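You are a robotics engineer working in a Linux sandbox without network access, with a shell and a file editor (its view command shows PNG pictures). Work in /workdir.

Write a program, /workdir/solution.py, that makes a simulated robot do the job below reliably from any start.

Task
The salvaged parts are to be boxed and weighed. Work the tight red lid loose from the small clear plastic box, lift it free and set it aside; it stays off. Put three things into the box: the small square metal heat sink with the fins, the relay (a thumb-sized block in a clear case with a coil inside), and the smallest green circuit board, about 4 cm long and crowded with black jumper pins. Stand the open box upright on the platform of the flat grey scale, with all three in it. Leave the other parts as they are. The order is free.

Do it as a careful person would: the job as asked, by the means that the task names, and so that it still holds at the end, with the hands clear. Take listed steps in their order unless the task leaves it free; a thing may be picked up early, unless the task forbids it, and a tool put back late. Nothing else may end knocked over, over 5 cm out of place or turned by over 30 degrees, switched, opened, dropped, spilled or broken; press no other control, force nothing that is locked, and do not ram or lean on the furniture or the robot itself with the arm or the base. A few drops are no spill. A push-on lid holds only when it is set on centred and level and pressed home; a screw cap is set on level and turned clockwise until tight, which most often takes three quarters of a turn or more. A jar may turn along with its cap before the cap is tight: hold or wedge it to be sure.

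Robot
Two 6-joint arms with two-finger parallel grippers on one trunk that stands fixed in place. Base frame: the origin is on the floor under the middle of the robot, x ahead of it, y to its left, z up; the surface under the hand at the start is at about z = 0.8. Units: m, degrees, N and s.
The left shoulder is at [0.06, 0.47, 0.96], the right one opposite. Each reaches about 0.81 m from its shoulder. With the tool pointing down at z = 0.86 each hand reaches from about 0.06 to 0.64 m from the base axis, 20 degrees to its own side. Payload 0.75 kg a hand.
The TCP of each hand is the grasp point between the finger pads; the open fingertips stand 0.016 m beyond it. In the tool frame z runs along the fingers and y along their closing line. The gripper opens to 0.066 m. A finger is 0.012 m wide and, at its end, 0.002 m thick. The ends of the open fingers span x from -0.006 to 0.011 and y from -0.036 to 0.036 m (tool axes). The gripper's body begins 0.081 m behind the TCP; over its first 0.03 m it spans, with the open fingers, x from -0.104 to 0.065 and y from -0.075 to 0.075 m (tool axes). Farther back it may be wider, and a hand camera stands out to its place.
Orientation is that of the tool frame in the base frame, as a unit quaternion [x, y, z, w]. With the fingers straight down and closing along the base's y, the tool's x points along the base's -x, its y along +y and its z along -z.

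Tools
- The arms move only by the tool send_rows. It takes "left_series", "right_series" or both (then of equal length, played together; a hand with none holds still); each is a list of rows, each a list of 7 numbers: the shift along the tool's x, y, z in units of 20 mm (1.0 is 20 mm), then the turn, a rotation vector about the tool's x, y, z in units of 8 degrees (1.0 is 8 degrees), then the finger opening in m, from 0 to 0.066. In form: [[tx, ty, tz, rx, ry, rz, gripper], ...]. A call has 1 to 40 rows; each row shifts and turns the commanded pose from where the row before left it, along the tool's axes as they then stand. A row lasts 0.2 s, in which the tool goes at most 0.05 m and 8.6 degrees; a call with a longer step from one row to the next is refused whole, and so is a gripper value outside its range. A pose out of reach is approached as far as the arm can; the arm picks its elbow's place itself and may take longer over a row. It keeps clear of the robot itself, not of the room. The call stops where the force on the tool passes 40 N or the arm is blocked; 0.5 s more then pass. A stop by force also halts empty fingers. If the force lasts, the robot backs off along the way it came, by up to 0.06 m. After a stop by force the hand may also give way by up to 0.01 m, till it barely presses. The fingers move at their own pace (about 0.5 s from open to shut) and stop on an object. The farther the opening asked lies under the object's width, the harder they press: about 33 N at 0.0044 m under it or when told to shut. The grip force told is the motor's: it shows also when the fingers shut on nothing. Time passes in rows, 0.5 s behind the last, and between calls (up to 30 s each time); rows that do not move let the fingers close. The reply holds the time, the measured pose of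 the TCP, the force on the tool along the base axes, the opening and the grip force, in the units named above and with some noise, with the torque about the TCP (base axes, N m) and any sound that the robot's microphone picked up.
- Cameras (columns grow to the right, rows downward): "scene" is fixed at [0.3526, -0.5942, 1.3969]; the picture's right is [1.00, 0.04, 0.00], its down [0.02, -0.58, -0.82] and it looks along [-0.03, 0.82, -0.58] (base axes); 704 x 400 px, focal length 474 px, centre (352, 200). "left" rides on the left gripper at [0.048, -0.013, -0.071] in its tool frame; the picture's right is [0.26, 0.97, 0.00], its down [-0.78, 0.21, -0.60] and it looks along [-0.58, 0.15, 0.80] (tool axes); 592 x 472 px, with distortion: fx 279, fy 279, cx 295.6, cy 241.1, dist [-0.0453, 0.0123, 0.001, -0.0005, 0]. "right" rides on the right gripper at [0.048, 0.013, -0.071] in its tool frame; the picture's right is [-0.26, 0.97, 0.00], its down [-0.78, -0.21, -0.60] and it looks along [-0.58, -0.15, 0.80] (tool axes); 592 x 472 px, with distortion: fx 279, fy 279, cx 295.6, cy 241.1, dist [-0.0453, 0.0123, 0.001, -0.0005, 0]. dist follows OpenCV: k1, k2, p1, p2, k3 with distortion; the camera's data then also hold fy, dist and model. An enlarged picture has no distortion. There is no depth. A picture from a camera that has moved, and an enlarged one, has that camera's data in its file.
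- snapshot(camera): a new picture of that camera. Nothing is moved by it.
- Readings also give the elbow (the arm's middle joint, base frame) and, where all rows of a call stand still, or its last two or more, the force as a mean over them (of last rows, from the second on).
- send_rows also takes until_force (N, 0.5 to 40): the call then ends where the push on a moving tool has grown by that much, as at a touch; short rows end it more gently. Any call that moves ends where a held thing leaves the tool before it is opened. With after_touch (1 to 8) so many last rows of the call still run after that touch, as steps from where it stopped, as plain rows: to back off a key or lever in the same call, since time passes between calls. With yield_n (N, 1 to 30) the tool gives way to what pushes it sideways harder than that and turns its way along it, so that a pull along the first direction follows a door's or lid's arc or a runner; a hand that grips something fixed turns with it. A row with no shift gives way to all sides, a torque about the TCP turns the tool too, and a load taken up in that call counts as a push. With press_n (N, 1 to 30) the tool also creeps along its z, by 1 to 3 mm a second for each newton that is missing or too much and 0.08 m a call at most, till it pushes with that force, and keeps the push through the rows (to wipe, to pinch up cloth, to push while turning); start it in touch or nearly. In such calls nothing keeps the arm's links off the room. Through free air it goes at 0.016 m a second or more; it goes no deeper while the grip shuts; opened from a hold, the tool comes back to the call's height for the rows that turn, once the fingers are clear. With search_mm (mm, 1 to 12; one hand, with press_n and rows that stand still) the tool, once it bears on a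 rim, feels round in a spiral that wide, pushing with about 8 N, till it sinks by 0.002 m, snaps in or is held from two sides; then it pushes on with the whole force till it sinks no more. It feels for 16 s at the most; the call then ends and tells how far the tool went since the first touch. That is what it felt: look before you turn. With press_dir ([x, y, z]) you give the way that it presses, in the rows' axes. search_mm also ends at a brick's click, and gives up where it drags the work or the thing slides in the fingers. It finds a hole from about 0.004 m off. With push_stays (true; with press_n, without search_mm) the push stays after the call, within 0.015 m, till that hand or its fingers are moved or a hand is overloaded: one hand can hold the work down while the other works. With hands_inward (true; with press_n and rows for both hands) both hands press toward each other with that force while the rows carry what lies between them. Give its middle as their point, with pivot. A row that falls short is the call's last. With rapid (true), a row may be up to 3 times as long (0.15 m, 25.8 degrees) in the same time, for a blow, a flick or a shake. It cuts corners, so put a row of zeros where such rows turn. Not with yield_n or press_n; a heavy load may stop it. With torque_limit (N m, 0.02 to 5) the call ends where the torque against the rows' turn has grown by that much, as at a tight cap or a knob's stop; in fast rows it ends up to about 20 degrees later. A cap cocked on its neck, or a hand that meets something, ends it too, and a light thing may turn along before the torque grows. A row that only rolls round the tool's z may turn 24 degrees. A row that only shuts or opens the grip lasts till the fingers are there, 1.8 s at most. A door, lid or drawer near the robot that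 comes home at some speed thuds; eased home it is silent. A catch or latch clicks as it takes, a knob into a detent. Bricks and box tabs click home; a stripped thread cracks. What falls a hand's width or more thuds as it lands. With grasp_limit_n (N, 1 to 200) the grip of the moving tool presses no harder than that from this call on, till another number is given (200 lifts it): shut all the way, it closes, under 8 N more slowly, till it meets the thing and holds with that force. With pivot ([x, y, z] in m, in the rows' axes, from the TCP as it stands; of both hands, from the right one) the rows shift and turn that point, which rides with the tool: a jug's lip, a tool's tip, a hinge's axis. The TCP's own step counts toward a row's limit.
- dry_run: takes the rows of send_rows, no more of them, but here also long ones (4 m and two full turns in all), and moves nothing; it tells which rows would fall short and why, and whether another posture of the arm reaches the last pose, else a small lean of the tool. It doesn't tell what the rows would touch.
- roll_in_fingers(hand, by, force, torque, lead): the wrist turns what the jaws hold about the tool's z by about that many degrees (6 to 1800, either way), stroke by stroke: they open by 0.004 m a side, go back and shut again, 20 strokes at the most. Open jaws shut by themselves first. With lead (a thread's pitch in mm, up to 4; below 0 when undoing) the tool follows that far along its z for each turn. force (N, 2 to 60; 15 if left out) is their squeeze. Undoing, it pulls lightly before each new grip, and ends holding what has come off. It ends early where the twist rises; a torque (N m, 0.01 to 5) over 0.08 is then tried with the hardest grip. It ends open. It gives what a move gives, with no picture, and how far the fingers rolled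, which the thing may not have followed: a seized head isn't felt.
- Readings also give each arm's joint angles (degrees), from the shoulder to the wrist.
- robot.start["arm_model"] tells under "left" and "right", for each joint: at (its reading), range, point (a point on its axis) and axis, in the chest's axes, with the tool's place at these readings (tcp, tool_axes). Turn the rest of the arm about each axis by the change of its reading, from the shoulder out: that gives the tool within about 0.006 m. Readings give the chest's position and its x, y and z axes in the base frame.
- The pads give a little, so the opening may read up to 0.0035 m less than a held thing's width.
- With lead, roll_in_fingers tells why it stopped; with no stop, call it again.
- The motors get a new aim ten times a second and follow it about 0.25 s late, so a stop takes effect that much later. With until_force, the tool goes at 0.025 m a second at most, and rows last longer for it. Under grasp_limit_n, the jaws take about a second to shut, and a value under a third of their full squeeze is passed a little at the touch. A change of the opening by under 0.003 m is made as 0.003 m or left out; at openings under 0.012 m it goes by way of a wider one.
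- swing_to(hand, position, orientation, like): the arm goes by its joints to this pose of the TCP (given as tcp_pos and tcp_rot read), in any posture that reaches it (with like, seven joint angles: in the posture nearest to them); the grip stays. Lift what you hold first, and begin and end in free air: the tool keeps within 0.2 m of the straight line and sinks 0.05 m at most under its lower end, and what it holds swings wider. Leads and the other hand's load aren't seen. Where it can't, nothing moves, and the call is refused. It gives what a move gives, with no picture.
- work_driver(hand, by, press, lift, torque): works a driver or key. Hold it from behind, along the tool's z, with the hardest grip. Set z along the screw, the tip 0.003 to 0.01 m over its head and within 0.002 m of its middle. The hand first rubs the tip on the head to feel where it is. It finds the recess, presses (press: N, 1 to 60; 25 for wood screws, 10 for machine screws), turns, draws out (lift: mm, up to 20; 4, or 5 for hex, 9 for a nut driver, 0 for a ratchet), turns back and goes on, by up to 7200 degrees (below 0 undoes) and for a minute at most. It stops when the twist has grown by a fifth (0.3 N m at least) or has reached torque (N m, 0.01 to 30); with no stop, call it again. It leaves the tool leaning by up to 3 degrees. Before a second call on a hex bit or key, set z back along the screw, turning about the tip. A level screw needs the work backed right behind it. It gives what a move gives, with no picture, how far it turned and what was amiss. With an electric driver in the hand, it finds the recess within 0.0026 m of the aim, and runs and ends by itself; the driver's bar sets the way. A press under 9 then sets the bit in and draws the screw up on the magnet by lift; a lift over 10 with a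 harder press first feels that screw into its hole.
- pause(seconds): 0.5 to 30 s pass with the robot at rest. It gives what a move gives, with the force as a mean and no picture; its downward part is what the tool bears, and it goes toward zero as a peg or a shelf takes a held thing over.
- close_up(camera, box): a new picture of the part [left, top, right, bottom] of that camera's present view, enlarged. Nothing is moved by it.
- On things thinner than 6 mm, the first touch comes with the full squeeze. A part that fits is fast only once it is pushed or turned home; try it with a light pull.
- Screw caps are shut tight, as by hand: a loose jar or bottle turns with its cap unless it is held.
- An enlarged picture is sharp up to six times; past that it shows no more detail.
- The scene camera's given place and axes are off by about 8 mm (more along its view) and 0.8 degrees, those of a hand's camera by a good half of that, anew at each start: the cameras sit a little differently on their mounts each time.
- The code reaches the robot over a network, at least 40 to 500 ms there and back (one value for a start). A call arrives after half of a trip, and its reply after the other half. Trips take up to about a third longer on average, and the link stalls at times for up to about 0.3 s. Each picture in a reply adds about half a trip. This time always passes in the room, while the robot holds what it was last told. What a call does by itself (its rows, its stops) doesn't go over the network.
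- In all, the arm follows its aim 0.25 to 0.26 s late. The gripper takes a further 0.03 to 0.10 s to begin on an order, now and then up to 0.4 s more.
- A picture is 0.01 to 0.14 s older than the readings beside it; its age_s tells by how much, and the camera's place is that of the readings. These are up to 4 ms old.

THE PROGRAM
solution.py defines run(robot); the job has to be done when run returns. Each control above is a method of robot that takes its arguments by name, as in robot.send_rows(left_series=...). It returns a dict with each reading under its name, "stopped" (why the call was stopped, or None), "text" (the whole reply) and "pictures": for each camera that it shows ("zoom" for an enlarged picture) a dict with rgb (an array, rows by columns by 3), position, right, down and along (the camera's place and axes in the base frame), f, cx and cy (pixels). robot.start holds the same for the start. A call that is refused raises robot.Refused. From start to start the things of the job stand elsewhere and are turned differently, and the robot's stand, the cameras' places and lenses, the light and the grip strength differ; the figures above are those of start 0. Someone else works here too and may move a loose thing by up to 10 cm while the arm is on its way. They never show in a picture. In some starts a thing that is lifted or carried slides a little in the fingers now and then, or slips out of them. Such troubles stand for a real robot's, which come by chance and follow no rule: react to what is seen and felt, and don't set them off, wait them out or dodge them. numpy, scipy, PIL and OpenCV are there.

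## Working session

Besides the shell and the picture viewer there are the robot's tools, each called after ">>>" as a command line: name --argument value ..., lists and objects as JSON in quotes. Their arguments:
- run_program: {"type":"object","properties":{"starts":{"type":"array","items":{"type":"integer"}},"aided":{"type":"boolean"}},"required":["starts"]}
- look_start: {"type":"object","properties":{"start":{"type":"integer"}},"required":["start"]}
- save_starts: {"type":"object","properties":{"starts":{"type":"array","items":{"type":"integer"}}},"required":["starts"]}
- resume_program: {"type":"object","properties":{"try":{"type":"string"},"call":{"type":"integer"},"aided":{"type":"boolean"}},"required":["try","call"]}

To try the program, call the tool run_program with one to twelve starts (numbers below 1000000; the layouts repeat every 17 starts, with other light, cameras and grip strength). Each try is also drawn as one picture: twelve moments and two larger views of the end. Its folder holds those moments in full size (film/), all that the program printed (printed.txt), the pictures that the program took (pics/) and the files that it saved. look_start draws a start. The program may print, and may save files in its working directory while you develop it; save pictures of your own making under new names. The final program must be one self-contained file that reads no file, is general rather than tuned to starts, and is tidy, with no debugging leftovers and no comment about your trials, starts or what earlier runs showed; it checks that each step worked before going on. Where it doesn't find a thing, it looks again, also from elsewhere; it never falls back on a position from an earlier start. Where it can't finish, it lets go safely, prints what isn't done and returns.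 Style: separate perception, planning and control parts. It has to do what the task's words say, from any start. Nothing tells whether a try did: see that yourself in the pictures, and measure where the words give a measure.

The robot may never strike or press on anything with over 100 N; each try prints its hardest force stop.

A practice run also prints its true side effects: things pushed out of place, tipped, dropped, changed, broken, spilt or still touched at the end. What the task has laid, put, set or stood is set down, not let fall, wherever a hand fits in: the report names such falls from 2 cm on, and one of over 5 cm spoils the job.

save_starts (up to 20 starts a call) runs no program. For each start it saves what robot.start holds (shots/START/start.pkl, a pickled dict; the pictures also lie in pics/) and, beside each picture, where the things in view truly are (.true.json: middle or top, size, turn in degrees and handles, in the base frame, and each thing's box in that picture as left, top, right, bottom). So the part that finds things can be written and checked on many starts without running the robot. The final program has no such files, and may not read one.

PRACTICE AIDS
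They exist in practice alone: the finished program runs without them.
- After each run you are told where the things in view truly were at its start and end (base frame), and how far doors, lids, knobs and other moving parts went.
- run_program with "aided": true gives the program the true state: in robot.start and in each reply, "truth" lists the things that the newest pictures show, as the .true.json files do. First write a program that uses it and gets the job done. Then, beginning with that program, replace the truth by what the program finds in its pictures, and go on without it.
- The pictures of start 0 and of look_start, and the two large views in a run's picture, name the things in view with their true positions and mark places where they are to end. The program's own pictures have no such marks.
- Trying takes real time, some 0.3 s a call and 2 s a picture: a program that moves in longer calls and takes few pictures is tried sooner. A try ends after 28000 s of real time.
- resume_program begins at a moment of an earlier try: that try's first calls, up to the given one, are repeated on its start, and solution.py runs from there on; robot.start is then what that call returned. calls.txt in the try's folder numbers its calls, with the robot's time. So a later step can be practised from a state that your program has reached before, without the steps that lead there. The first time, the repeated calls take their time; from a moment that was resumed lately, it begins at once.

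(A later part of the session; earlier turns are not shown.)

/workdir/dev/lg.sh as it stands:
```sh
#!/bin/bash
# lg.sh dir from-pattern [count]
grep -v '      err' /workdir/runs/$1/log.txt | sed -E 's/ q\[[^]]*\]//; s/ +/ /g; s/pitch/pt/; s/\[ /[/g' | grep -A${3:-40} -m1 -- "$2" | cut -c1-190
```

>>> run_program --starts '[225,215,230,231,233,234,235,236]' --aided true

```text
start 225: the program ran to its end; ended at 383 s after 184 calls; force stops 0; side effects: none; picture: runs/041_start225/film.png
truly, at the start (base frame, m): parts box middle [0.42, 0.08, 0.826], turned -90.0 degrees; heat sink middle [0.374, 0.247, 0.807], turned -154.0 degrees; jumper board middle [0.571, 0.187, 0.811], turned -93.0 degrees; clear relay middle [0.598, 0.092, 0.812], turned -83.0 degrees; parts scale pan top [0.398, -0.15, 0.818], turned -90.0 degrees; lid middle [0.42, 0.08, 0.851], turned -90.0 degrees; parts scale middle [0.38, -0.15, 0.809], turned -90.0 degrees; parts scale tare button middle [0.294, -0.205, 0.819], slid to -0.0 (shut 0.0, open 0.002); 20-pin memory chip marked 006 middle [0.554, 0.051, 0.805], turned -102.0 degrees; tin signal modulator middle [0.578, -0.043, 0.813], turned -98.0 degrees; 20-pin memory chip marked 005 middle [0.564, 0.05, 0.805], turned -112.0 degrees; red wire middle [0.581, -0.067, 0.803]; orange wire middle [0.589, -0.066, 0.805]; edge connector adapter middle [0.55, 0.102, 0.804], turned -95.0 degrees; 16-pin memory chip middle [0.578, 0.046, 0.805], turned -98.0 degrees; blue wire middle [0.59, -0.081, 0.804]
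truly, at the end (base frame, m): parts box middle [0.396, -0.154, 0.844], turned -95.0 degrees; heat sink middle [0.397, -0.15, 0.849], turned -89.0 degrees; jumper board middle [0.394, -0.134, 0.832], turned -5.0 degrees; clear relay middle [0.395, -0.18, 0.832], turned -92.0 degrees; parts scale pan top [0.398, -0.15, 0.818], turned -90.0 degrees; lid middle [0.343, 0.349, 0.818], turned -145.0 degrees; cell contact slider middle [0.55, -0.309, 0.839], slid to 0.0 (shut 0.0, open 0.007); parts scale tare button middle [0.294, -0.205, 0.819], slid to -0.0 (shut 0.0, open 0.002); cell tester load key middle [0.568, -0.359, 0.828], slid to -0.0 (shut 0.0, open 0.002); aa battery middle [0.56, -0.427, 0.807], turned 0.0 degrees; aa battery middle [0.56, -0.455, 0.807], turned 0.0 degrees; aa battery middle [0.56, -0.483, 0.807], turned 0.0 degrees; cell tester middle [0.58, -0.335, 0.821], turned -90.0 degrees; chip tester middle [0.595, 0.52, 0.828], turned -90.0 degrees; parts scale middle [0.38, -0.15, 0.809], turned -90.0 degrees; board with two cracked joints middle [0.58, -0.585, 0.805], turned -86.0 degrees
truly, parts that move: parts scale tare button slides from 0 (shut) to 2 (open) mm: -0 at the start, -0 to -0 on the way, -0 at the end; cell contact slider slides from 0 (shut) to 7 (open) mm: 0 at the start, 0 to 0 on the way, 0 at the end; cell tester load key slides from 0 (shut) to 2 (open) mm: -0 at the start, -0 to -0 on the way, -0 at the end; chip tester power switch slides from 0 (shut) to 12 (open) mm: 0 at the start, 0 to 0 on the way, 0 at the end; test socket lid turns from 0 (shut) to 105 (open) degrees: -0 at the start, -0 to -0 on the way, -0 at the end; chip tester test key slides from 0 (shut) to 2 (open) mm: -0 at the start, -0 to -0 on the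 way, -0 at the end

start 215: the program ran to its end; ended at 360 s after 175 calls; force stops 0; side effects: none; picture: runs/041_start215/film.png
truly, at the start (base frame, m): parts box middle [0.47, 0.13, 0.826], turned -90.0 degrees; heat sink middle [0.444, 0.362, 0.807], turned 55.0 degrees; jumper board middle [0.599, 0.253, 0.811], turned 120.0 degrees; clear relay middle [0.648, 0.142, 0.812], turned -83.0 degrees; parts scale pan top [0.448, -0.1, 0.818], turned -90.0 degrees; parts scale tare button middle [0.344, -0.155, 0.819], slid to -0.0 (shut 0.0, open 0.002); parts scale middle [0.43, -0.1, 0.809], turned -90.0 degrees; lid middle [0.47, 0.13, 0.851], turned -90.0 degrees; edge connector adapter middle [0.6, 0.152, 0.804], turned -95.0 degrees; 20-pin memory chip marked 006 middle [0.604, 0.101, 0.805], turned -102.0 degrees; tin signal modulator middle [0.628, 0.007, 0.813], turned -98.0 degrees; red wire middle [0.631, -0.017, 0.803]; 20-pin memory chip marked 005 middle [0.614, 0.1, 0.805], turned -112.0 degrees; orange wire middle [0.639, -0.016, 0.805]; blue wire middle [0.64, -0.031, 0.804]; 16-pin memory chip middle [0.628, 0.096, 0.805], turned -98.0 degrees
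truly, at the end (base frame, m): parts box middle [0.449, -0.103, 0.844], turned -94.0 degrees; heat sink middle [0.46, -0.103, 0.85], turned 87.0 degrees; jumper board middle [0.461, -0.087, 0.832], turned 176.0 degrees; clear relay middle [0.457, -0.123, 0.832], turned -94.0 degrees; parts scale pan top [0.448, -0.1, 0.818], turned -90.0 degrees; lid middle [0.349, 0.173, 0.818], turned -102.0 degrees; parts scale tare button middle [0.344, -0.155, 0.819], slid to -0.0 (shut 0.0, open 0.002); aa battery middle [0.61, -0.405, 0.807], turned 0.0 degrees; aa battery middle [0.61, -0.433, 0.807], turned 0.0 degrees; aa battery middle [0.61, -0.377, 0.807], turned 0.0 degrees; chip tester power switch middle [0.617, 0.544, 0.845], slid to 0.0 (shut 0.0, open 0.012); cell contact slider middle [0.6, -0.259, 0.839], slid to 0.0 (shut 0.0, open 0.007); cell tester load key middle [0.618, -0.309, 0.828], slid to -0.0 (shut 0.0, open 0.002); cell tester middle [0.63, -0.285, 0.821], turned -90.0 degrees; chip tester test key middle [0.618, 0.612, 0.84], slid to -0.0 (shut 0.0, open 0.002); board with two cracked joints middle [0.63, -0.535, 0.805], turned -86.0 degrees
truly, parts that move: parts scale tare button slides from 0 (shut) to 2 (open) mm: -0 at the start, -0 to -0 on the way, -0 at the end; cell contact slider slides from 0 (shut) to 7 (open) mm: 0 at the start, 0 to 0 on the way, 0 at the end; chip tester power switch slides from 0 (shut) to 12 (open) mm: 0 at the start, 0 to 0 on the way, 0 at the end; chip tester test key slides from 0 (shut) to 2 (open) mm: -0 at the start, -0 to -0 on the way, -0 at the end; test socket lid turns from 0 (shut) to 105 (open) degrees: -0 at the start, -0 to -0 on the way, -0 at the end; cell tester load key slides from 0 (shut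) to 2 (open) mm: -0 at the start, -0 to -0 on the way, -0 at the end

start 230: the program ran to its end; ended at 293 s after 123 calls; force stops 12, the hardest at 40 N; side effects: none; picture: runs/041_start230/film.png
truly, at the start (base frame, m): parts box middle [0.42, 0.13, 0.826], turned -90.0 degrees; heat sink middle [0.343, 0.358, 0.807], turned -147.0 degrees; jumper board middle [0.552, 0.216, 0.811], turned 103.0 degrees; clear relay middle [0.598, 0.142, 0.812], turned -83.0 degrees; parts scale pan top [0.398, -0.1, 0.818], turned -90.0 degrees; parts scale middle [0.38, -0.1, 0.809], turned -90.0 degrees; lid middle [0.42, 0.13, 0.851], turned -90.0 degrees; parts scale tare button middle [0.294, -0.155, 0.819], slid to -0.0 (shut 0.0, open 0.002); chip tester power switch middle [0.567, 0.544, 0.845], slid to 0.0 (shut 0.0, open 0.012); chip tester test key middle [0.568, 0.612, 0.84], slid to -0.0 (shut 0.0, open 0.002); chip tester middle [0.595, 0.57, 0.828], turned -90.0 degrees; test socket lid middle [0.613, 0.606, 0.853], turned to -0.0 degrees (shut 0.0, open 105.0); tin signal modulator middle [0.578, 0.007, 0.813], turned -98.0 degrees; 20-pin memory chip marked 006 middle [0.554, 0.1, 0.805], turned -102.0 degrees; red wire middle [0.581, -0.017, 0.803]; 20-pin memory chip marked 005 middle [0.564, 0.099, 0.805], turned -112.0 degrees
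truly, at the end (base frame, m): parts box middle [0.419, 0.131, 0.826], turned -92.0 degrees; heat sink middle [0.343, 0.358, 0.807], turned -147.0 degrees; jumper board middle [0.552, 0.216, 0.811], turned 103.0 degrees; clear relay middle [0.598, 0.142, 0.812], turned -83.0 degrees; parts scale pan top [0.398, -0.1, 0.818], turned -90.0 degrees; lid middle [0.419, 0.219, 0.843], turned -93.0 degrees; chip tester power switch middle [0.567, 0.544, 0.845], slid to 0.0 (shut 0.0, open 0.012); aa battery middle [0.56, -0.433, 0.807], turned 0.0 degrees; aa battery middle [0.56, -0.405, 0.807], turned 0.0 degrees; aa battery middle [0.56, -0.377, 0.807], turned 0.0 degrees; cell tester load key middle [0.568, -0.309, 0.828], slid to -0.0 (shut 0.0, open 0.002); parts scale tare button middle [0.294, -0.155, 0.819], slid to -0.0 (shut 0.0, open 0.002); chip tester test key middle [0.568, 0.612, 0.84], slid to -0.0 (shut 0.0, open 0.002); cell tester middle [0.58, -0.285, 0.821], turned -90.0 degrees; chip tester middle [0.595, 0.57, 0.828], turned -90.0 degrees; board with two cracked joints middle [0.58, -0.535, 0.805], turned -86.0 degrees
truly, parts that move: parts scale tare button slides from 0 (shut) to 2 (open) mm: -0 at the start, -0 to -0 on the way, -0 at the end; chip tester power switch slides from 0 (shut) to 12 (open) mm: 0 at the start, 0 to 0 on the way, 0 at the end; chip tester test key slides from 0 (shut) to 2 (open) mm: -0 at the start, -0 to -0 on the way, -0 at the end; test socket lid turns from 0 (shut) to 105 (open) degrees: -0 at the start, -0 to -0 on the way, -0 at the end; cell contact slider slides from 0 (shut) to 7 (open) mm: 0 at the start, 0 to 0 on the way, 0 at the end; cell tester load key slides from 0 (shut) to 2 (open) mm: -0 at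 the start, -0 to -0 on the way, -0 at the end

start 231: the program ran to its end; ended at 344 s after 172 calls; force stops 0; side effects: none; picture: runs/041_start231/film.png
truly, at the start (base frame, m): parts box middle [0.42, 0.08, 0.826], turned -90.0 degrees; heat sink middle [0.405, 0.228, 0.807], turned 146.0 degrees; jumper board middle [0.557, 0.192, 0.811], turned 10.0 degrees; clear relay middle [0.598, 0.092, 0.812], turned -83.0 degrees; parts scale pan top [0.398, -0.15, 0.818], turned -90.0 degrees; lid middle [0.42, 0.08, 0.851], turned -90.0 degrees; parts scale middle [0.38, -0.15, 0.809], turned -90.0 degrees; parts scale tare button middle [0.294, -0.205, 0.819], slid to -0.0 (shut 0.0, open 0.002); 20-pin memory chip marked 006 middle [0.554, 0.051, 0.805], turned -102.0 degrees; tin signal modulator middle [0.578, -0.043, 0.813], turned -98.0 degrees; 20-pin memory chip marked 005 middle [0.564, 0.05, 0.805], turned -112.0 degrees; red wire middle [0.581, -0.067, 0.803]; edge connector adapter middle [0.55, 0.102, 0.804], turned -95.0 degrees; 16-pin memory chip middle [0.578, 0.046, 0.805], turned -98.0 degrees; orange wire middle [0.589, -0.066, 0.805]; blue wire middle [0.59, -0.081, 0.804]
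truly, at the end (base frame, m): parts box middle [0.396, -0.152, 0.844], turned -93.0 degrees; heat sink middle [0.4, -0.147, 0.849], turned -171.0 degrees; jumper board middle [0.397, -0.127, 0.832], turned -2.0 degrees; clear relay middle [0.394, -0.177, 0.832], turned -86.0 degrees; parts scale pan top [0.398, -0.15, 0.818], turned -90.0 degrees; lid middle [0.301, 0.224, 0.818], turned -92.0 degrees; parts scale tare button middle [0.294, -0.205, 0.819], slid to -0.0 (shut 0.0, open 0.002); cell contact slider middle [0.55, -0.309, 0.839], slid to 0.0 (shut 0.0, open 0.007); cell tester load key middle [0.568, -0.359, 0.828], slid to -0.0 (shut 0.0, open 0.002); aa battery middle [0.56, -0.427, 0.807], turned 0.0 degrees; aa battery middle [0.56, -0.455, 0.807], turned 0.0 degrees; aa battery middle [0.56, -0.483, 0.807], turned 0.0 degrees; cell tester middle [0.58, -0.335, 0.821], turned -90.0 degrees; parts scale middle [0.38, -0.15, 0.809], turned -90.0 degrees; chip tester middle [0.595, 0.52, 0.828], turned -90.0 degrees; test socket lid middle [0.613, 0.556, 0.853], turned to -0.0 degrees (shut 0.0, open 105.0)
truly, parts that move: parts scale tare button slides from 0 (shut) to 2 (open) mm: -0 at the start, -0 to -0 on the way, -0 at the end; test socket lid turns from 0 (shut) to 105 (open) degrees: -0 at the start, -0 to -0 on the way, -0 at the end; cell contact slider slides from 0 (shut) to 7 (open) mm: 0 at the start, 0 to 0 on the way, 0 at the end; chip tester power switch slides from 0 (shut) to 12 (open) mm: 0 at the start, 0 to 0 on the way, 0 at the end; cell tester load key slides from 0 (shut) to 2 (open) mm: -0 at the start, -0 to -0 on the way, -0 at the end; chip tester test key slides from 0 (shut) to 2 (open) mm: -0 at the start, -0 to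 -0 on the way, -0 at the end

start 233: the program ran to its end; ended at 549 s after 278 calls; force stops 1, the hardest at 40 N; side effects: parts box was let fall 2 cm into its place; picture: runs/041_start233/film.png
truly, at the start (base frame, m): parts box middle [0.47, 0.13, 0.826], turned -90.0 degrees; heat sink middle [0.401, 0.382, 0.807], turned 166.0 degrees; jumper board middle [0.617, 0.232, 0.811], turned -104.0 degrees; clear relay middle [0.648, 0.142, 0.812], turned -83.0 degrees; parts scale pan top [0.448, -0.1, 0.818], turned -90.0 degrees; parts scale tare button middle [0.344, -0.155, 0.819], slid to -0.0 (shut 0.0, open 0.002); parts scale middle [0.43, -0.1, 0.809], turned -90.0 degrees; lid middle [0.47, 0.13, 0.851], turned -90.0 degrees; 20-pin memory chip marked 006 middle [0.604, 0.101, 0.805], turned -102.0 degrees; tin signal modulator middle [0.628, 0.007, 0.813], turned -98.0 degrees; red wire middle [0.631, -0.017, 0.803]; 20-pin memory chip marked 005 middle [0.614, 0.1, 0.805], turned -112.0 degrees; orange wire middle [0.639, -0.016, 0.805]; blue wire middle [0.64, -0.031, 0.804]; edge connector adapter middle [0.6, 0.152, 0.804], turned -95.0 degrees; 16-pin memory chip middle [0.628, 0.096, 0.805], turned -98.0 degrees
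truly, at the end (base frame, m): parts box middle [0.454, 0.012, 0.838], turned -95.0 degrees; heat sink middle [0.456, 0.036, 0.836], turned -175.0 degrees; jumper board middle [0.453, 0.035, 0.82], turned -81.0 degrees; clear relay middle [0.454, 0.0, 0.829], turned -86.0 degrees; parts scale pan top [0.448, -0.1, 0.818], turned -90.0 degrees; lid middle [0.361, 0.234, 0.818], turned -138.0 degrees; parts scale tare button middle [0.344, -0.155, 0.819], slid to -0.0 (shut 0.0, open 0.002); aa battery middle [0.61, -0.405, 0.807], turned 0.0 degrees; aa battery middle [0.61, -0.433, 0.807], turned 0.0 degrees; aa battery middle [0.61, -0.377, 0.807], turned 0.0 degrees; cell contact slider middle [0.6, -0.259, 0.839], slid to 0.0 (shut 0.0, open 0.007); cell tester load key middle [0.618, -0.309, 0.828], slid to -0.0 (shut 0.0, open 0.002); chip tester test key middle [0.618, 0.612, 0.84], slid to -0.0 (shut 0.0, open 0.002); cell tester middle [0.63, -0.285, 0.821], turned -90.0 degrees; parts scale middle [0.43, -0.1, 0.809], turned -90.0 degrees; board with two cracked joints middle [0.63, -0.535, 0.805], turned -86.0 degrees
truly, parts that move: parts scale tare button slides from 0 (shut) to 2 (open) mm: -0 at the start, -0 to -0 on the way, -0 at the end; chip tester test key slides from 0 (shut) to 2 (open) mm: -0 at the start, -0 to -0 on the way, -0 at the end; test socket lid turns from 0 (shut) to 105 (open) degrees: -0 at the start, -0 to -0 on the way, -0 at the end; cell contact slider slides from 0 (shut) to 7 (open) mm: 0 at the start, 0 to 0 on the way, 0 at the end; chip tester power switch slides from 0 (shut) to 12 (open) mm: 0 at the start, 0 to 0 on the way, 0 at the end; cell tester load key slides from 0 (shut) to 2 (open) mm: -0 at the start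, -0 to -0 on the way, -0 at the end

start 234: the program ran to its end; ended at 1409 s after 671 calls; force stops 8, the hardest at 40 N; side effects: parts box tipped; picture: runs/041_start234/film.png
truly, at the start (base frame, m): parts box middle [0.42, 0.08, 0.826], turned -90.0 degrees; heat sink middle [0.421, 0.323, 0.807], turned 51.0 degrees; jumper board middle [0.56, 0.223, 0.811], turned 60.0 degrees; clear relay middle [0.598, 0.092, 0.812], turned -83.0 degrees; parts scale pan top [0.398, -0.15, 0.818], turned -90.0 degrees; parts scale middle [0.38, -0.15, 0.809], turned -90.0 degrees; parts scale tare button middle [0.294, -0.205, 0.819], slid to -0.0 (shut 0.0, open 0.002); lid middle [0.42, 0.08, 0.851], turned -90.0 degrees; tin signal modulator middle [0.578, -0.043, 0.813], turned -98.0 degrees; red wire middle [0.581, -0.067, 0.803]; orange wire middle [0.589, -0.066, 0.805]; blue wire middle [0.59, -0.081, 0.804]; 20-pin memory chip marked 006 middle [0.554, 0.051, 0.805], turned -102.0 degrees; black wire middle [0.601, -0.072, 0.807]; black wire middle [0.602, -0.084, 0.808]; 20-pin memory chip marked 005 middle [0.564, 0.05, 0.805], turned -112.0 degrees
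truly, at the end (base frame, m): parts box middle [0.409, 0.052, 0.837], turned -72.0 degrees; heat sink middle [0.421, 0.323, 0.807], turned 51.0 degrees; jumper board middle [0.558, 0.226, 0.811], turned 60.0 degrees; clear relay middle [0.489, 0.074, 0.81], turned -29.0 degrees; parts scale pan top [0.398, -0.15, 0.818], turned -90.0 degrees; lid middle [0.3, 0.205, 0.818], turned -106.0 degrees; parts scale tare button middle [0.294, -0.205, 0.819], slid to -0.0 (shut 0.0, open 0.002); cell contact slider middle [0.55, -0.309, 0.839], slid to 0.0 (shut 0.0, open 0.007); cell tester load key middle [0.568, -0.359, 0.828], slid to -0.0 (shut 0.0, open 0.002); aa battery middle [0.56, -0.427, 0.807], turned 0.0 degrees; aa battery middle [0.56, -0.455, 0.807], turned 0.0 degrees; aa battery middle [0.56, -0.483, 0.807], turned 0.0 degrees; cell tester middle [0.58, -0.335, 0.821], turned -90.0 degrees; chip tester middle [0.595, 0.52, 0.828], turned -90.0 degrees; parts scale middle [0.38, -0.15, 0.809], turned -90.0 degrees; board with two cracked joints middle [0.58, -0.585, 0.805], turned -86.0 degrees
truly, parts that move: parts scale tare button slides from 0 (shut) to 2 (open) mm: -0 at the start, -0 to -0 on the way, -0 at the end; cell contact slider slides from 0 (shut) to 7 (open) mm: 0 at the start, 0 to 0 on the way, 0 at the end; cell tester load key slides from 0 (shut) to 2 (open) mm: -0 at the start, -0 to -0 on the way, -0 at the end; chip tester power switch slides from 0 (shut) to 12 (open) mm: 0 at the start, 0 to 0 on the way, 0 at the end; test socket lid turns from 0 (shut) to 105 (open) degrees: -0 at the start, -0 to -0 on the way, -0 at the end

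start 235: the program ran to its end; ended at 1032 s after 573 calls; force stops 1, the hardest at 40 N; side effects: parts box tipped; parts box was dropped, not set down; parts box was let fall 6 cm into its place; picture: runs/041_start235/film.png
truly, at the start (base frame, m): parts box middle [0.42, -0.02, 0.826], turned -90.0 degrees; heat sink middle [0.382, 0.253, 0.807], turned -175.0 degrees; jumper board middle [0.537, 0.071, 0.811], turned -87.0 degrees; clear relay middle [0.598, -0.008, 0.812], turned -83.0 degrees; parts scale pan top [0.398, -0.25, 0.818], turned -90.0 degrees; parts scale middle [0.38, -0.25, 0.809], turned -90.0 degrees; lid middle [0.42, -0.02, 0.851], turned -90.0 degrees; parts scale tare button middle [0.294, -0.305, 0.819], slid to -0.0 (shut 0.0, open 0.002); tin signal modulator middle [0.578, -0.143, 0.813], turned -98.0 degrees; 20-pin memory chip marked 006 middle [0.554, -0.049, 0.805], turned -102.0 degrees; red wire middle [0.581, -0.167, 0.803]; orange wire middle [0.589, -0.166, 0.805]; 20-pin memory chip marked 005 middle [0.564, -0.05, 0.805], turned -112.0 degrees; blue wire middle [0.59, -0.181, 0.804]; black wire middle [0.601, -0.172, 0.807]; black wire middle [0.602, -0.184, 0.808]
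truly, at the end (base frame, m): parts box middle [0.465, 0.009, 0.837], turned -6.0 degrees; heat sink middle [0.382, 0.253, 0.807], turned -175.0 degrees; jumper board middle [0.478, 0.061, 0.812], turned -14.0 degrees; clear relay middle [0.451, 0.004, 0.817], turned 84.0 degrees; parts scale pan top [0.398, -0.25, 0.818], turned -90.0 degrees; parts scale tare button middle [0.294, -0.305, 0.819], slid to -0.0 (shut 0.0, open 0.002); parts scale middle [0.38, -0.25, 0.809], turned -90.0 degrees; cell contact slider middle [0.55, -0.409, 0.839], slid to 0.0 (shut 0.0, open 0.007); chip tester power switch middle [0.567, 0.394, 0.845], slid to 0.0 (shut 0.0, open 0.012); chip tester test key middle [0.568, 0.462, 0.84], slid to -0.0 (shut 0.0, open 0.002); cell tester load key middle [0.568, -0.459, 0.828], slid to -0.0 (shut 0.0, open 0.002); cell tester middle [0.58, -0.435, 0.821], turned -90.0 degrees; test socket lid middle [0.613, 0.456, 0.853], turned to -0.0 degrees (shut 0.0, open 105.0); aa battery middle [0.56, -0.527, 0.807], turned 0.0 degrees; chip tester middle [0.595, 0.42, 0.828], turned -90.0 degrees; aa battery middle [0.56, -0.555, 0.807], turned 0.0 degrees
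truly, parts that move: parts scale tare button slides from 0 (shut) to 2 (open) mm: -0 at the start, -0 to -0 on the way, -0 at the end; cell contact slider slides from 0 (shut) to 7 (open) mm: 0 at the start, 0 to 0 on the way, 0 at the end; cell tester load key slides from 0 (shut) to 2 (open) mm: -0 at the start, -0 to -0 on the way, -0 at the end; chip tester power switch slides from 0 (shut) to 12 (open) mm: 0 at the start, 0 to 0 on the way, 0 at the end; chip tester test key slides from 0 (shut) to 2 (open) mm: -0 at the start, -0 to -0 on the way, -0 at the end; test socket lid turns from 0 (shut) to 105 (open) degrees: -0 at the start, -0 to -0 on the way, -0 at the end

start 236: the program ran to its end; ended at 555 s after 254 calls; force stops 4, the hardest at 58 N; side effects: none; picture: runs/041_start236/film.png
truly, at the start (base frame, m): parts box middle [0.47, 0.08, 0.826], turned -90.0 degrees; heat sink middle [0.457, 0.337, 0.807], turned -13.0 degrees; jumper board middle [0.616, 0.184, 0.811], turned 103.0 degrees; clear relay middle [0.648, 0.092, 0.812], turned -83.0 degrees; parts scale pan top [0.448, -0.15, 0.818], turned -90.0 degrees; lid middle [0.47, 0.08, 0.851], turned -90.0 degrees; parts scale tare button middle [0.344, -0.205, 0.819], slid to -0.0 (shut 0.0, open 0.002); parts scale middle [0.43, -0.15, 0.809], turned -90.0 degrees; edge connector adapter middle [0.6, 0.102, 0.804], turned -95.0 degrees; printer port bracket middle [0.677, 0.178, 0.813], turned -82.0 degrees; chip tester power switch middle [0.617, 0.494, 0.845], slid to 0.0 (shut 0.0, open 0.012); 20-pin memory chip marked 006 middle [0.604, 0.051, 0.805], turned -102.0 degrees; 20-pin memory chip marked 005 middle [0.614, 0.05, 0.805], turned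 -112.0 degrees; 16-pin memory chip middle [0.628, 0.046, 0.805], turned -98.0 degrees; ribbon cable middle [0.719, 0.164, 0.818], its own corners [[0.683, 0.199, 0.807], [0.69, 0.166, 0.806], [0.792, 0.112, 0.804], [0.804, 0.144, 0.805]], 73% lying open; nylon plug middle [0.668, 0.045, 0.808], turned -66.0 degrees
truly, at the end (base frame, m): parts box middle [0.447, -0.152, 0.844], turned -82.0 degrees; heat sink middle [0.493, 0.067, 0.807], turned 6.0 degrees; jumper board middle [0.44, -0.132, 0.832], turned -172.0 degrees; clear relay middle [0.452, -0.168, 0.832], turned -89.0 degrees; parts scale pan top [0.448, -0.15, 0.818], turned -90.0 degrees; lid middle [0.379, 0.236, 0.818], turned -77.0 degrees; parts scale tare button middle [0.344, -0.205, 0.819], slid to -0.0 (shut 0.0, open 0.002); cell contact slider middle [0.6, -0.309, 0.839], slid to 0.0 (shut 0.0, open 0.007); chip tester power switch middle [0.617, 0.494, 0.845], slid to 0.0 (shut 0.0, open 0.012); cell tester load key middle [0.618, -0.359, 0.828], slid to -0.0 (shut 0.0, open 0.002); aa battery middle [0.61, -0.427, 0.807], turned 0.0 degrees; aa battery middle [0.61, -0.455, 0.807], turned 0.0 degrees; parts scale middle [0.43, -0.15, 0.809], turned -90.0 degrees; aa battery middle [0.61, -0.483, 0.807], turned 0.0 degrees; cell tester middle [0.63, -0.335, 0.821], turned -90.0 degrees; chip tester middle [0.645, 0.52, 0.828], turned -90.0 degrees
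truly, parts that move: parts scale tare button slides from 0 (shut) to 2 (open) mm: -0 at the start, -0 to -0 on the way, -0 at the end; chip tester power switch slides from 0 (shut) to 12 (open) mm: 0 at the start, 0 to 0 on the way, 0 at the end; cell contact slider slides from 0 (shut) to 7 (open) mm: 0 at the start, 0 to 0 on the way, 0 at the end; cell tester load key slides from 0 (shut) to 2 (open) mm: -0 at the start, -0 to -0 on the way, -0 at the end; chip tester test key slides from 0 (shut) to 2 (open) mm: -0 at the start, -0 to -0 on the way, -0 at the end; test socket lid turns from 0 (shut) to 105 (open) degrees: -0 at the start, -0 to -0 on the way, -0 at the end; sprung cell contact slides from 0 (shut) to 4 (open) mm: -0 at the start, -0 to -0 on the way, -0 at the end
```

```bash
cd /workdir && for s in 230 233 236; do echo "== $s"; grep '^!!\|INJ' runs/041_start$s/log.txt | cut -c1-110; done; dev/lg.sh 041_start230 INJECT 22 | cut -c1-150; echo; dev/lg.sh 041_start233 INJECT 26 | grep -v close_up | cut -c1-150
```

```text
== 230
INJ ('lid', 'carry', 0.25)
INJECT 69 ('lid', 'carry', 0.25)
!! 71 Setback: the lid slipped out of the fingers.
!! 78 Setback: the lid seems to have been moved.
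!! 87 Setback: the left arm is blocked.
!! 94 Setback: the lid seems to have been moved.
!! 103 Setback: the left arm is blocked.
!! 110 Setback: the lid seems to have been moved.
!! 119 Setback: the left arm is blocked.
!! 123 Not done: the box is not open, filled or weighed.
== 233
INJ ('box', 'carry', 0.55)
INJECT 143 ('box', 'carry', 0.55)
!! 147 Setback: the box slipped out of the fingers.
!! 179 Setback: the box is not to be seen.
!! 211 Setback: the box is not to be seen.
!! 243 Setback: the box is not to be seen.
!! 275 Setback: the box is not to be seen.
!! 278 Not done: the box is not on the scale.
== 236
INJ ('heat sink', 'carry', 0.75)
!! 117 Setback: the heat sink seems to have been moved.
INJECT 132 ('heat sink', 'carry', 0.75)
!! 134 Setback: the heat sink slipped out of the fingers.
!! 153 Setback: the fingers missed the heat sink.
!! 173 Setback: the box seems to have been moved.
!! 198 Setback: the box seems to have been moved.
!! 232 Setback: the heat sink is not in the box.
!! 254 Not done: the heat sink is not in the box.
INJECT 69 ('lid', 'carry', 0.25)
70 t154 L n4 p[420.4 302.8 879.8] pt42 F[-11 0 2] w62.9/0 lid[419 219 843 y-93 t23] 
71 t156 L n4 p[420.3 302.9 879.6] pt42 F[-13 2 3] w0.0/26 
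!! 71 Setback: the lid slipped out of the fingers.
## /clear_hands
72 t157 L n3 p[420.9 303.7 899.8] pt42 F[-2 0 -9] w0.0/26 
73 t159 L n4 p[421.7 303.9 901.4] pt43 F[1 0 -9] w65.8/0 
74 t160 R n4 p[328. -421.3 1084.3] pt89 F[4 1 0] w66.1/0 
75 t165 L n23 p[362.7 247.5 940. ] pt85 F[13 -10 1] w65.8/0 
76 snapshot left 
 v21 lid SEEN 1.25/1.00 [420.7 202.6 795.2] y-2 t22 h60 d[-0.3 -19.6]
## /set_lid_aside
77 t173 L n26 p[423.5 311.1 899.8] pt20 F[4 -1 5] w65.8/0 
78 snapshot left 
 v22 lid DOUBT 0.00 best 0.00 d[-0.3 -19.6]
!! 78 Setback: the lid seems to have been moved.
## /clear_hands
79 t176 L n4 p[423.5 311.9 899. ] pt20 F[2 0 4] w65.8/0 
80 t177 R n4 p[327.8 -421.5 1084.9] pt89 F[4 0 0] w66.1/0 
81 t183 L n26 p[376.3 218.5 938.9] pt85 F[14 -11 0] w65.8/0 
82 snapshot left 
 v23 lid SEEN 1.25/1.00 [420.1 202.5 795.1] y-2 t23 h60 d[-1. -19.7]
## /set_lid_aside

INJECT 143 ('box', 'carry', 0.55)
144 t278 L n4 p[417.1 5.2 897.1] pt53 F[-10 12 0] w18.6/0 box[454 12 838 y-95 t14] hs[456 36 836 y-175 t14] jb[453 35 820 y-81 t14] rl[454 0 829 y-86 
145 t280 L n4 p[417.4 4.7 897.5] pt53 F[-5 7 3] w0.0/26 
146 t281 L n4 p[417.4 4.7 897.2] pt53 F[-10 11 -1] w20.1/0 
147 t283 L n4 p[417.6 4.3 897.5] pt53 F[-9 10 1] w0.0/26 
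!! 147 Setback: the box slipped out of the fingers.
## /clear_hands
148 t285 L n4 p[417.7 3.8 898.1] pt53 F[-1 0 2] w65.7/0 
149 t286 R n4 p[331.2 -420.5 1086.4] pt89 F[0 0 0] w66.0/0 
## /weigh
150 t290 L n14 p[420.7 28.9 933.9] pt84 F[-16 21 -4] w65.7/0 
 v42 box not 0.96/1.00 [452.5 10.8 809. ] y6 t0 h53 d[1. 0.9]
152 t293 L n10 p[443.6 82.4 940. ] pt75 F[20 -18 1] w65.7/0 
 v43 box not 0.79/1.00 [465.8 -26.1 818. ] y-0 t0 h53 d[14.3 -36. ]
154 t298 L n20 p[332.4 421.4 1078.2] pt90 F[13 -5 4] w65.7/0 
155 t302 R n14 p[419. -150. 927.7] pt85 F[-14 -13 -1] w66.0/0 
 v44 box not 0.81/1.00 [535.2 -126.6 809. ] y2 t0 h53 d[83.8 -136.5]
157 t306 R n12 p[330.1 -419.8 1080.6] pt90 F[1 2 -10] w66.0/0 
158 t309 L n14 p[418.8 154.4 931.1] pt85 F[-13 14 -3] w65.7/0 
 v45 box not 0.70/1.00 [473.4 139.4 800. ] y4 t0 h53 d[21.9 129.6]
160 t312 L n9 p[296.5 -27.8 929.7] pt85 F[-8 20 -3] w65.7/0 
 v46 box not 0.87/1.00 [340.7 -66.5 818. ] y0 t0 h53 d[-110.8 -76.4]
```

```bash
cd /workdir && dev/lg.sh 041_start236 INJECT 30 | grep -v close_up | cut -c1-140; for s in 234 235; do dev/lg.sh 041_start$s INJECT 24 | grep -v close_up | cut -c1-140; done
```

```text
INJECT 132 ('heat sink', 'carry', 0.75)
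133 t308 L n4 p[470.9 149.3 898.7] pt90 F[-13 10 -1] w53.3/0 hs[474 146 821 y0 t67] 
134 t310 L n4 p[470.7 148.5 898.6] pt90 F[-5 3 1] w0.0/26 
!! 134 Setback: the heat sink slipped out of the fingers.
## /clear_hands
135 t312 L n4 p[470.7 148.4 898.6] pt90 F[-10 8 1] w65.9/0 
136 t314 R n4 p[330.1 -422.1 1087.1] pt89 F[0 0 -1] w65.9/0 
## /box_part:heat sink
## /box_part:heat sink/shows_in_box:heat sink
137 t316 L n10 p[426.3 102.7 928.1] pt85 F[16 -17 0] w65.9/0 
 v39 box SEEN 1.19/1.00 [463.9 76.5 800. ] y-1 t0 h53 d[-0.9 0.2]
 v40 heat sink not 0.73/0.80 [464. 51.8 803. ] y85 t0 h14 d[-4.9 -94.6]
 v40 heat sink not 0.74/1.00 [466.4 50.3 800. ] y85 t0 h14 d[-2.4 -96. ]
140 t320 L n4 p[437.6 164.4 910.2] pt85 F[17 -14 -1] w65.9/0 
 v41 heat sink not 0.86/1.00 [477.3 148.8 800. ] y25 t0 h14 d[8.5 2.5]
142 t325 L n9 p[455.4 179.8 911.7] pt85 F[-16 10 -1] w65.9/0 
 v42 heat sink SEEN 1.10/1.00 [473.2 143.9 800. ] y16 t0 h14 d[4.4 -2.4]
## /box_part:heat sink/pick:heat sink
144 t328 L n4 p[473.2 141.5 899.1] pt90 F[-19 15 -4] w65.9/0 
145 t330 L n5 p[474.5 140.2 868.5] pt89 F[2 1 36] w65.9/0 box[471 76 826 y-91 t0] jb[469 96 813 y-179 t0] rl[469 55 814 y-97 t0] 
 v43 heat sink STAYS 0.97 best 0.97 d[4.4 -2.4]
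147 t332 L n4 p[474.4 137. 868.8] pt88 F[-4 2 33] w58.0/3 box[475 73 826 y-91 t0] hs[474 144 821 y0 t61] jb[473 93 813 y-179 t0] rl[473 52 8
148 t334 L n8 p[475.6 135.5 870.1] pt87 F[2 -1 3] w57.2/0 box[477 71 826 y-91 t0] hs[474 143 821 y0 t59] jb[475 91 814 y-179 t0] rl[475 50 8
149 t337 L n8 p[477.6 134. 870.4] pt86 F[-3 3 3] w57.2/1 box[478 70 826 y-92 t0] hs[474 142 821 y0 t57] jb[476 90 814 y-180 t0] rl[476 49 81
150 t339 L n8 p[478.8 133.2 870.5] pt86 F[-4 3 4] w57.2/0 box[479 69 826 y-92 t0] hs[474 142 821 y0 t56] jb[477 89 814 y-180 t0] rl[477 48 8
151 t342 L n8 p[480.1 132.6 870.5] pt85 F[-2 2 4] w57.2/0 box[481 68 826 y-92 t0] jb[479 88 814 y180 t0] rl[478 47 814 y-98 t0] stopped in r
INJECT 93 ('relay', 'carry', 0.45)
94 t237 L n4 p[487.5 73.7 908.4] pt78 F[21 -20 -1] w39.4/0 box[414 76 826 y-97 t0] rl[491 75 810 y-29 t0] 
95 t239 L n4 p[487.2 73.8 909.1] pt78 F[21 -21 -1] w0.0/24 
!! 95 Setback: the relay slipped out of the fingers.
## /clear_hands
96 t241 L n4 p[486.4 73.7 909.2] pt78 F[11 -10 -4] w65.7/0 
97 t243 R n4 p[327.3 -420.6 1085.9] pt89 F[1 0 0] w66.0/0 
## /box_part:relay
## /box_part:relay/shows_in_box:relay
98 t247 L n12 p[378.7 112.9 940.5] pt85 F[15 -16 -1] w65.7/0 
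 v26 box SEEN 1.20/1.00 [412.6 79.1 800. ] y-6 t0 h53 d[-0.4 0.5]
 v27 relay not 0.62/0.80 [445.6 93.2 823. ] y64 t0 h21 d[-44.3 15.6]
 v27 relay SEEN 1.02/1.00 [486.8 75.5 802. ] y-27 t0 h21 d[-3.1 -2.1]
101 t254 L n5 p[450.5 101.1 920.8] pt85 F[-19 17 -4] w65.7/0 
 v28 circuit board not 0.11/1.00 [559.3 -33. 802. ] y153 t0 h19 d[0.4 -258.6]
 v28 relay SEEN 1.06/1.00 [486.9 75.8 802. ] y-29 t0 h21 d[-3. -1.7]
## /box_part:relay/pick:relay
103 t263 L n18 p[484.6 72. 901.7] pt86 F[-27 24 -5] w65.7/0 
104 t265 L n5 p[492.6 74.2 865.9] pt85 F[23 -16 19] w65.1/0 box[420 75 833 y-97 t13] 
 v29 relay STAYS 1.31 best 1.31 d[-3. -1.7]
106 t269 L n4 p[488.5 76.1 852.1] pt86 F[6 -4 6] w42.8/0 box[422 72 841 y-96 t42] 
INJECT 121 ('circuit board', 'carry', 0.65)
122 t248 L n4 p[469.6 38.5 903.5] pt83 F[-10 11 -3] w40.0/0 jb[467 45 810 y-31 t0] 
123 t250 L n4 p[469.3 38.4 903.6] pt83 F[-15 14 -3] w0.0/26 
!! 123 Setback: the circuit board slipped out of the fingers.
## /clear_hands
124 t252 L n4 p[469.8 38.6 906. ] pt83 F[-5 6 0] w65.9/0 
125 t253 R n4 p[328.3 -420.3 1084.6] pt89 F[3 2 0] w65.9/0 
## /box_part:circuit board
## /box_part:circuit board/shows_in_box:circuit board
126 t255 L n5 p[386.4 3. 929.1] pt85 F[19 -26 2] w65.9/0 
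 v34 box SEEN 1.25/1.00 [415. -26.3 800. ] y-3 t0 h53 d[-0.4 0.2]
 v35 circuit board not -0.00/0.80 [340.5 -100.8 803. ] y0 t0 h19 d[-122.9 -141.3]
 v35 circuit board SEEN 1.78/1.00 [464.5 42.2 802. ] y69 t0 h19 d[1.1 1.7]
129 t257 L n4 p[438.3 61.7 911.5] pt85 F[18 -19 1] w65.9/0 
 v36 circuit board SEEN 2.22/1.00 [463. 39.7 802. ] y57 t0 h19 d[-0.4 -0.8]
## /box_part:circuit board/pick:circuit board
131 t260 L n5 p[465.5 42. 900.2] pt86 F[-14 15 -2] w65.9/0 
132 t261 L n5 p[463.9 35.3 847.1] pt86 F[5 -6 6] w65.9/0 box[421 -20 826 y-93 t0] rl[418 -45 814 y-99 t0] 
 v37 circuit board STAYS 2.24 best 2.24 d[-0.4 -0.8]
134 t263 L n4 p[461.6 35.1 841.1] pt86 F[11 -12 4] w44.2/0 box[426 -15 826 y-92 t0] rl[426 -38 814 y-100 t0] 
135 t264 L n4 p[462.5 36.9 824.9] pt86 F[3 -6 7] w44.2/0 box[428 -12 826 y-94 t0] rl[428 -35 814 y-102 t0] 
```

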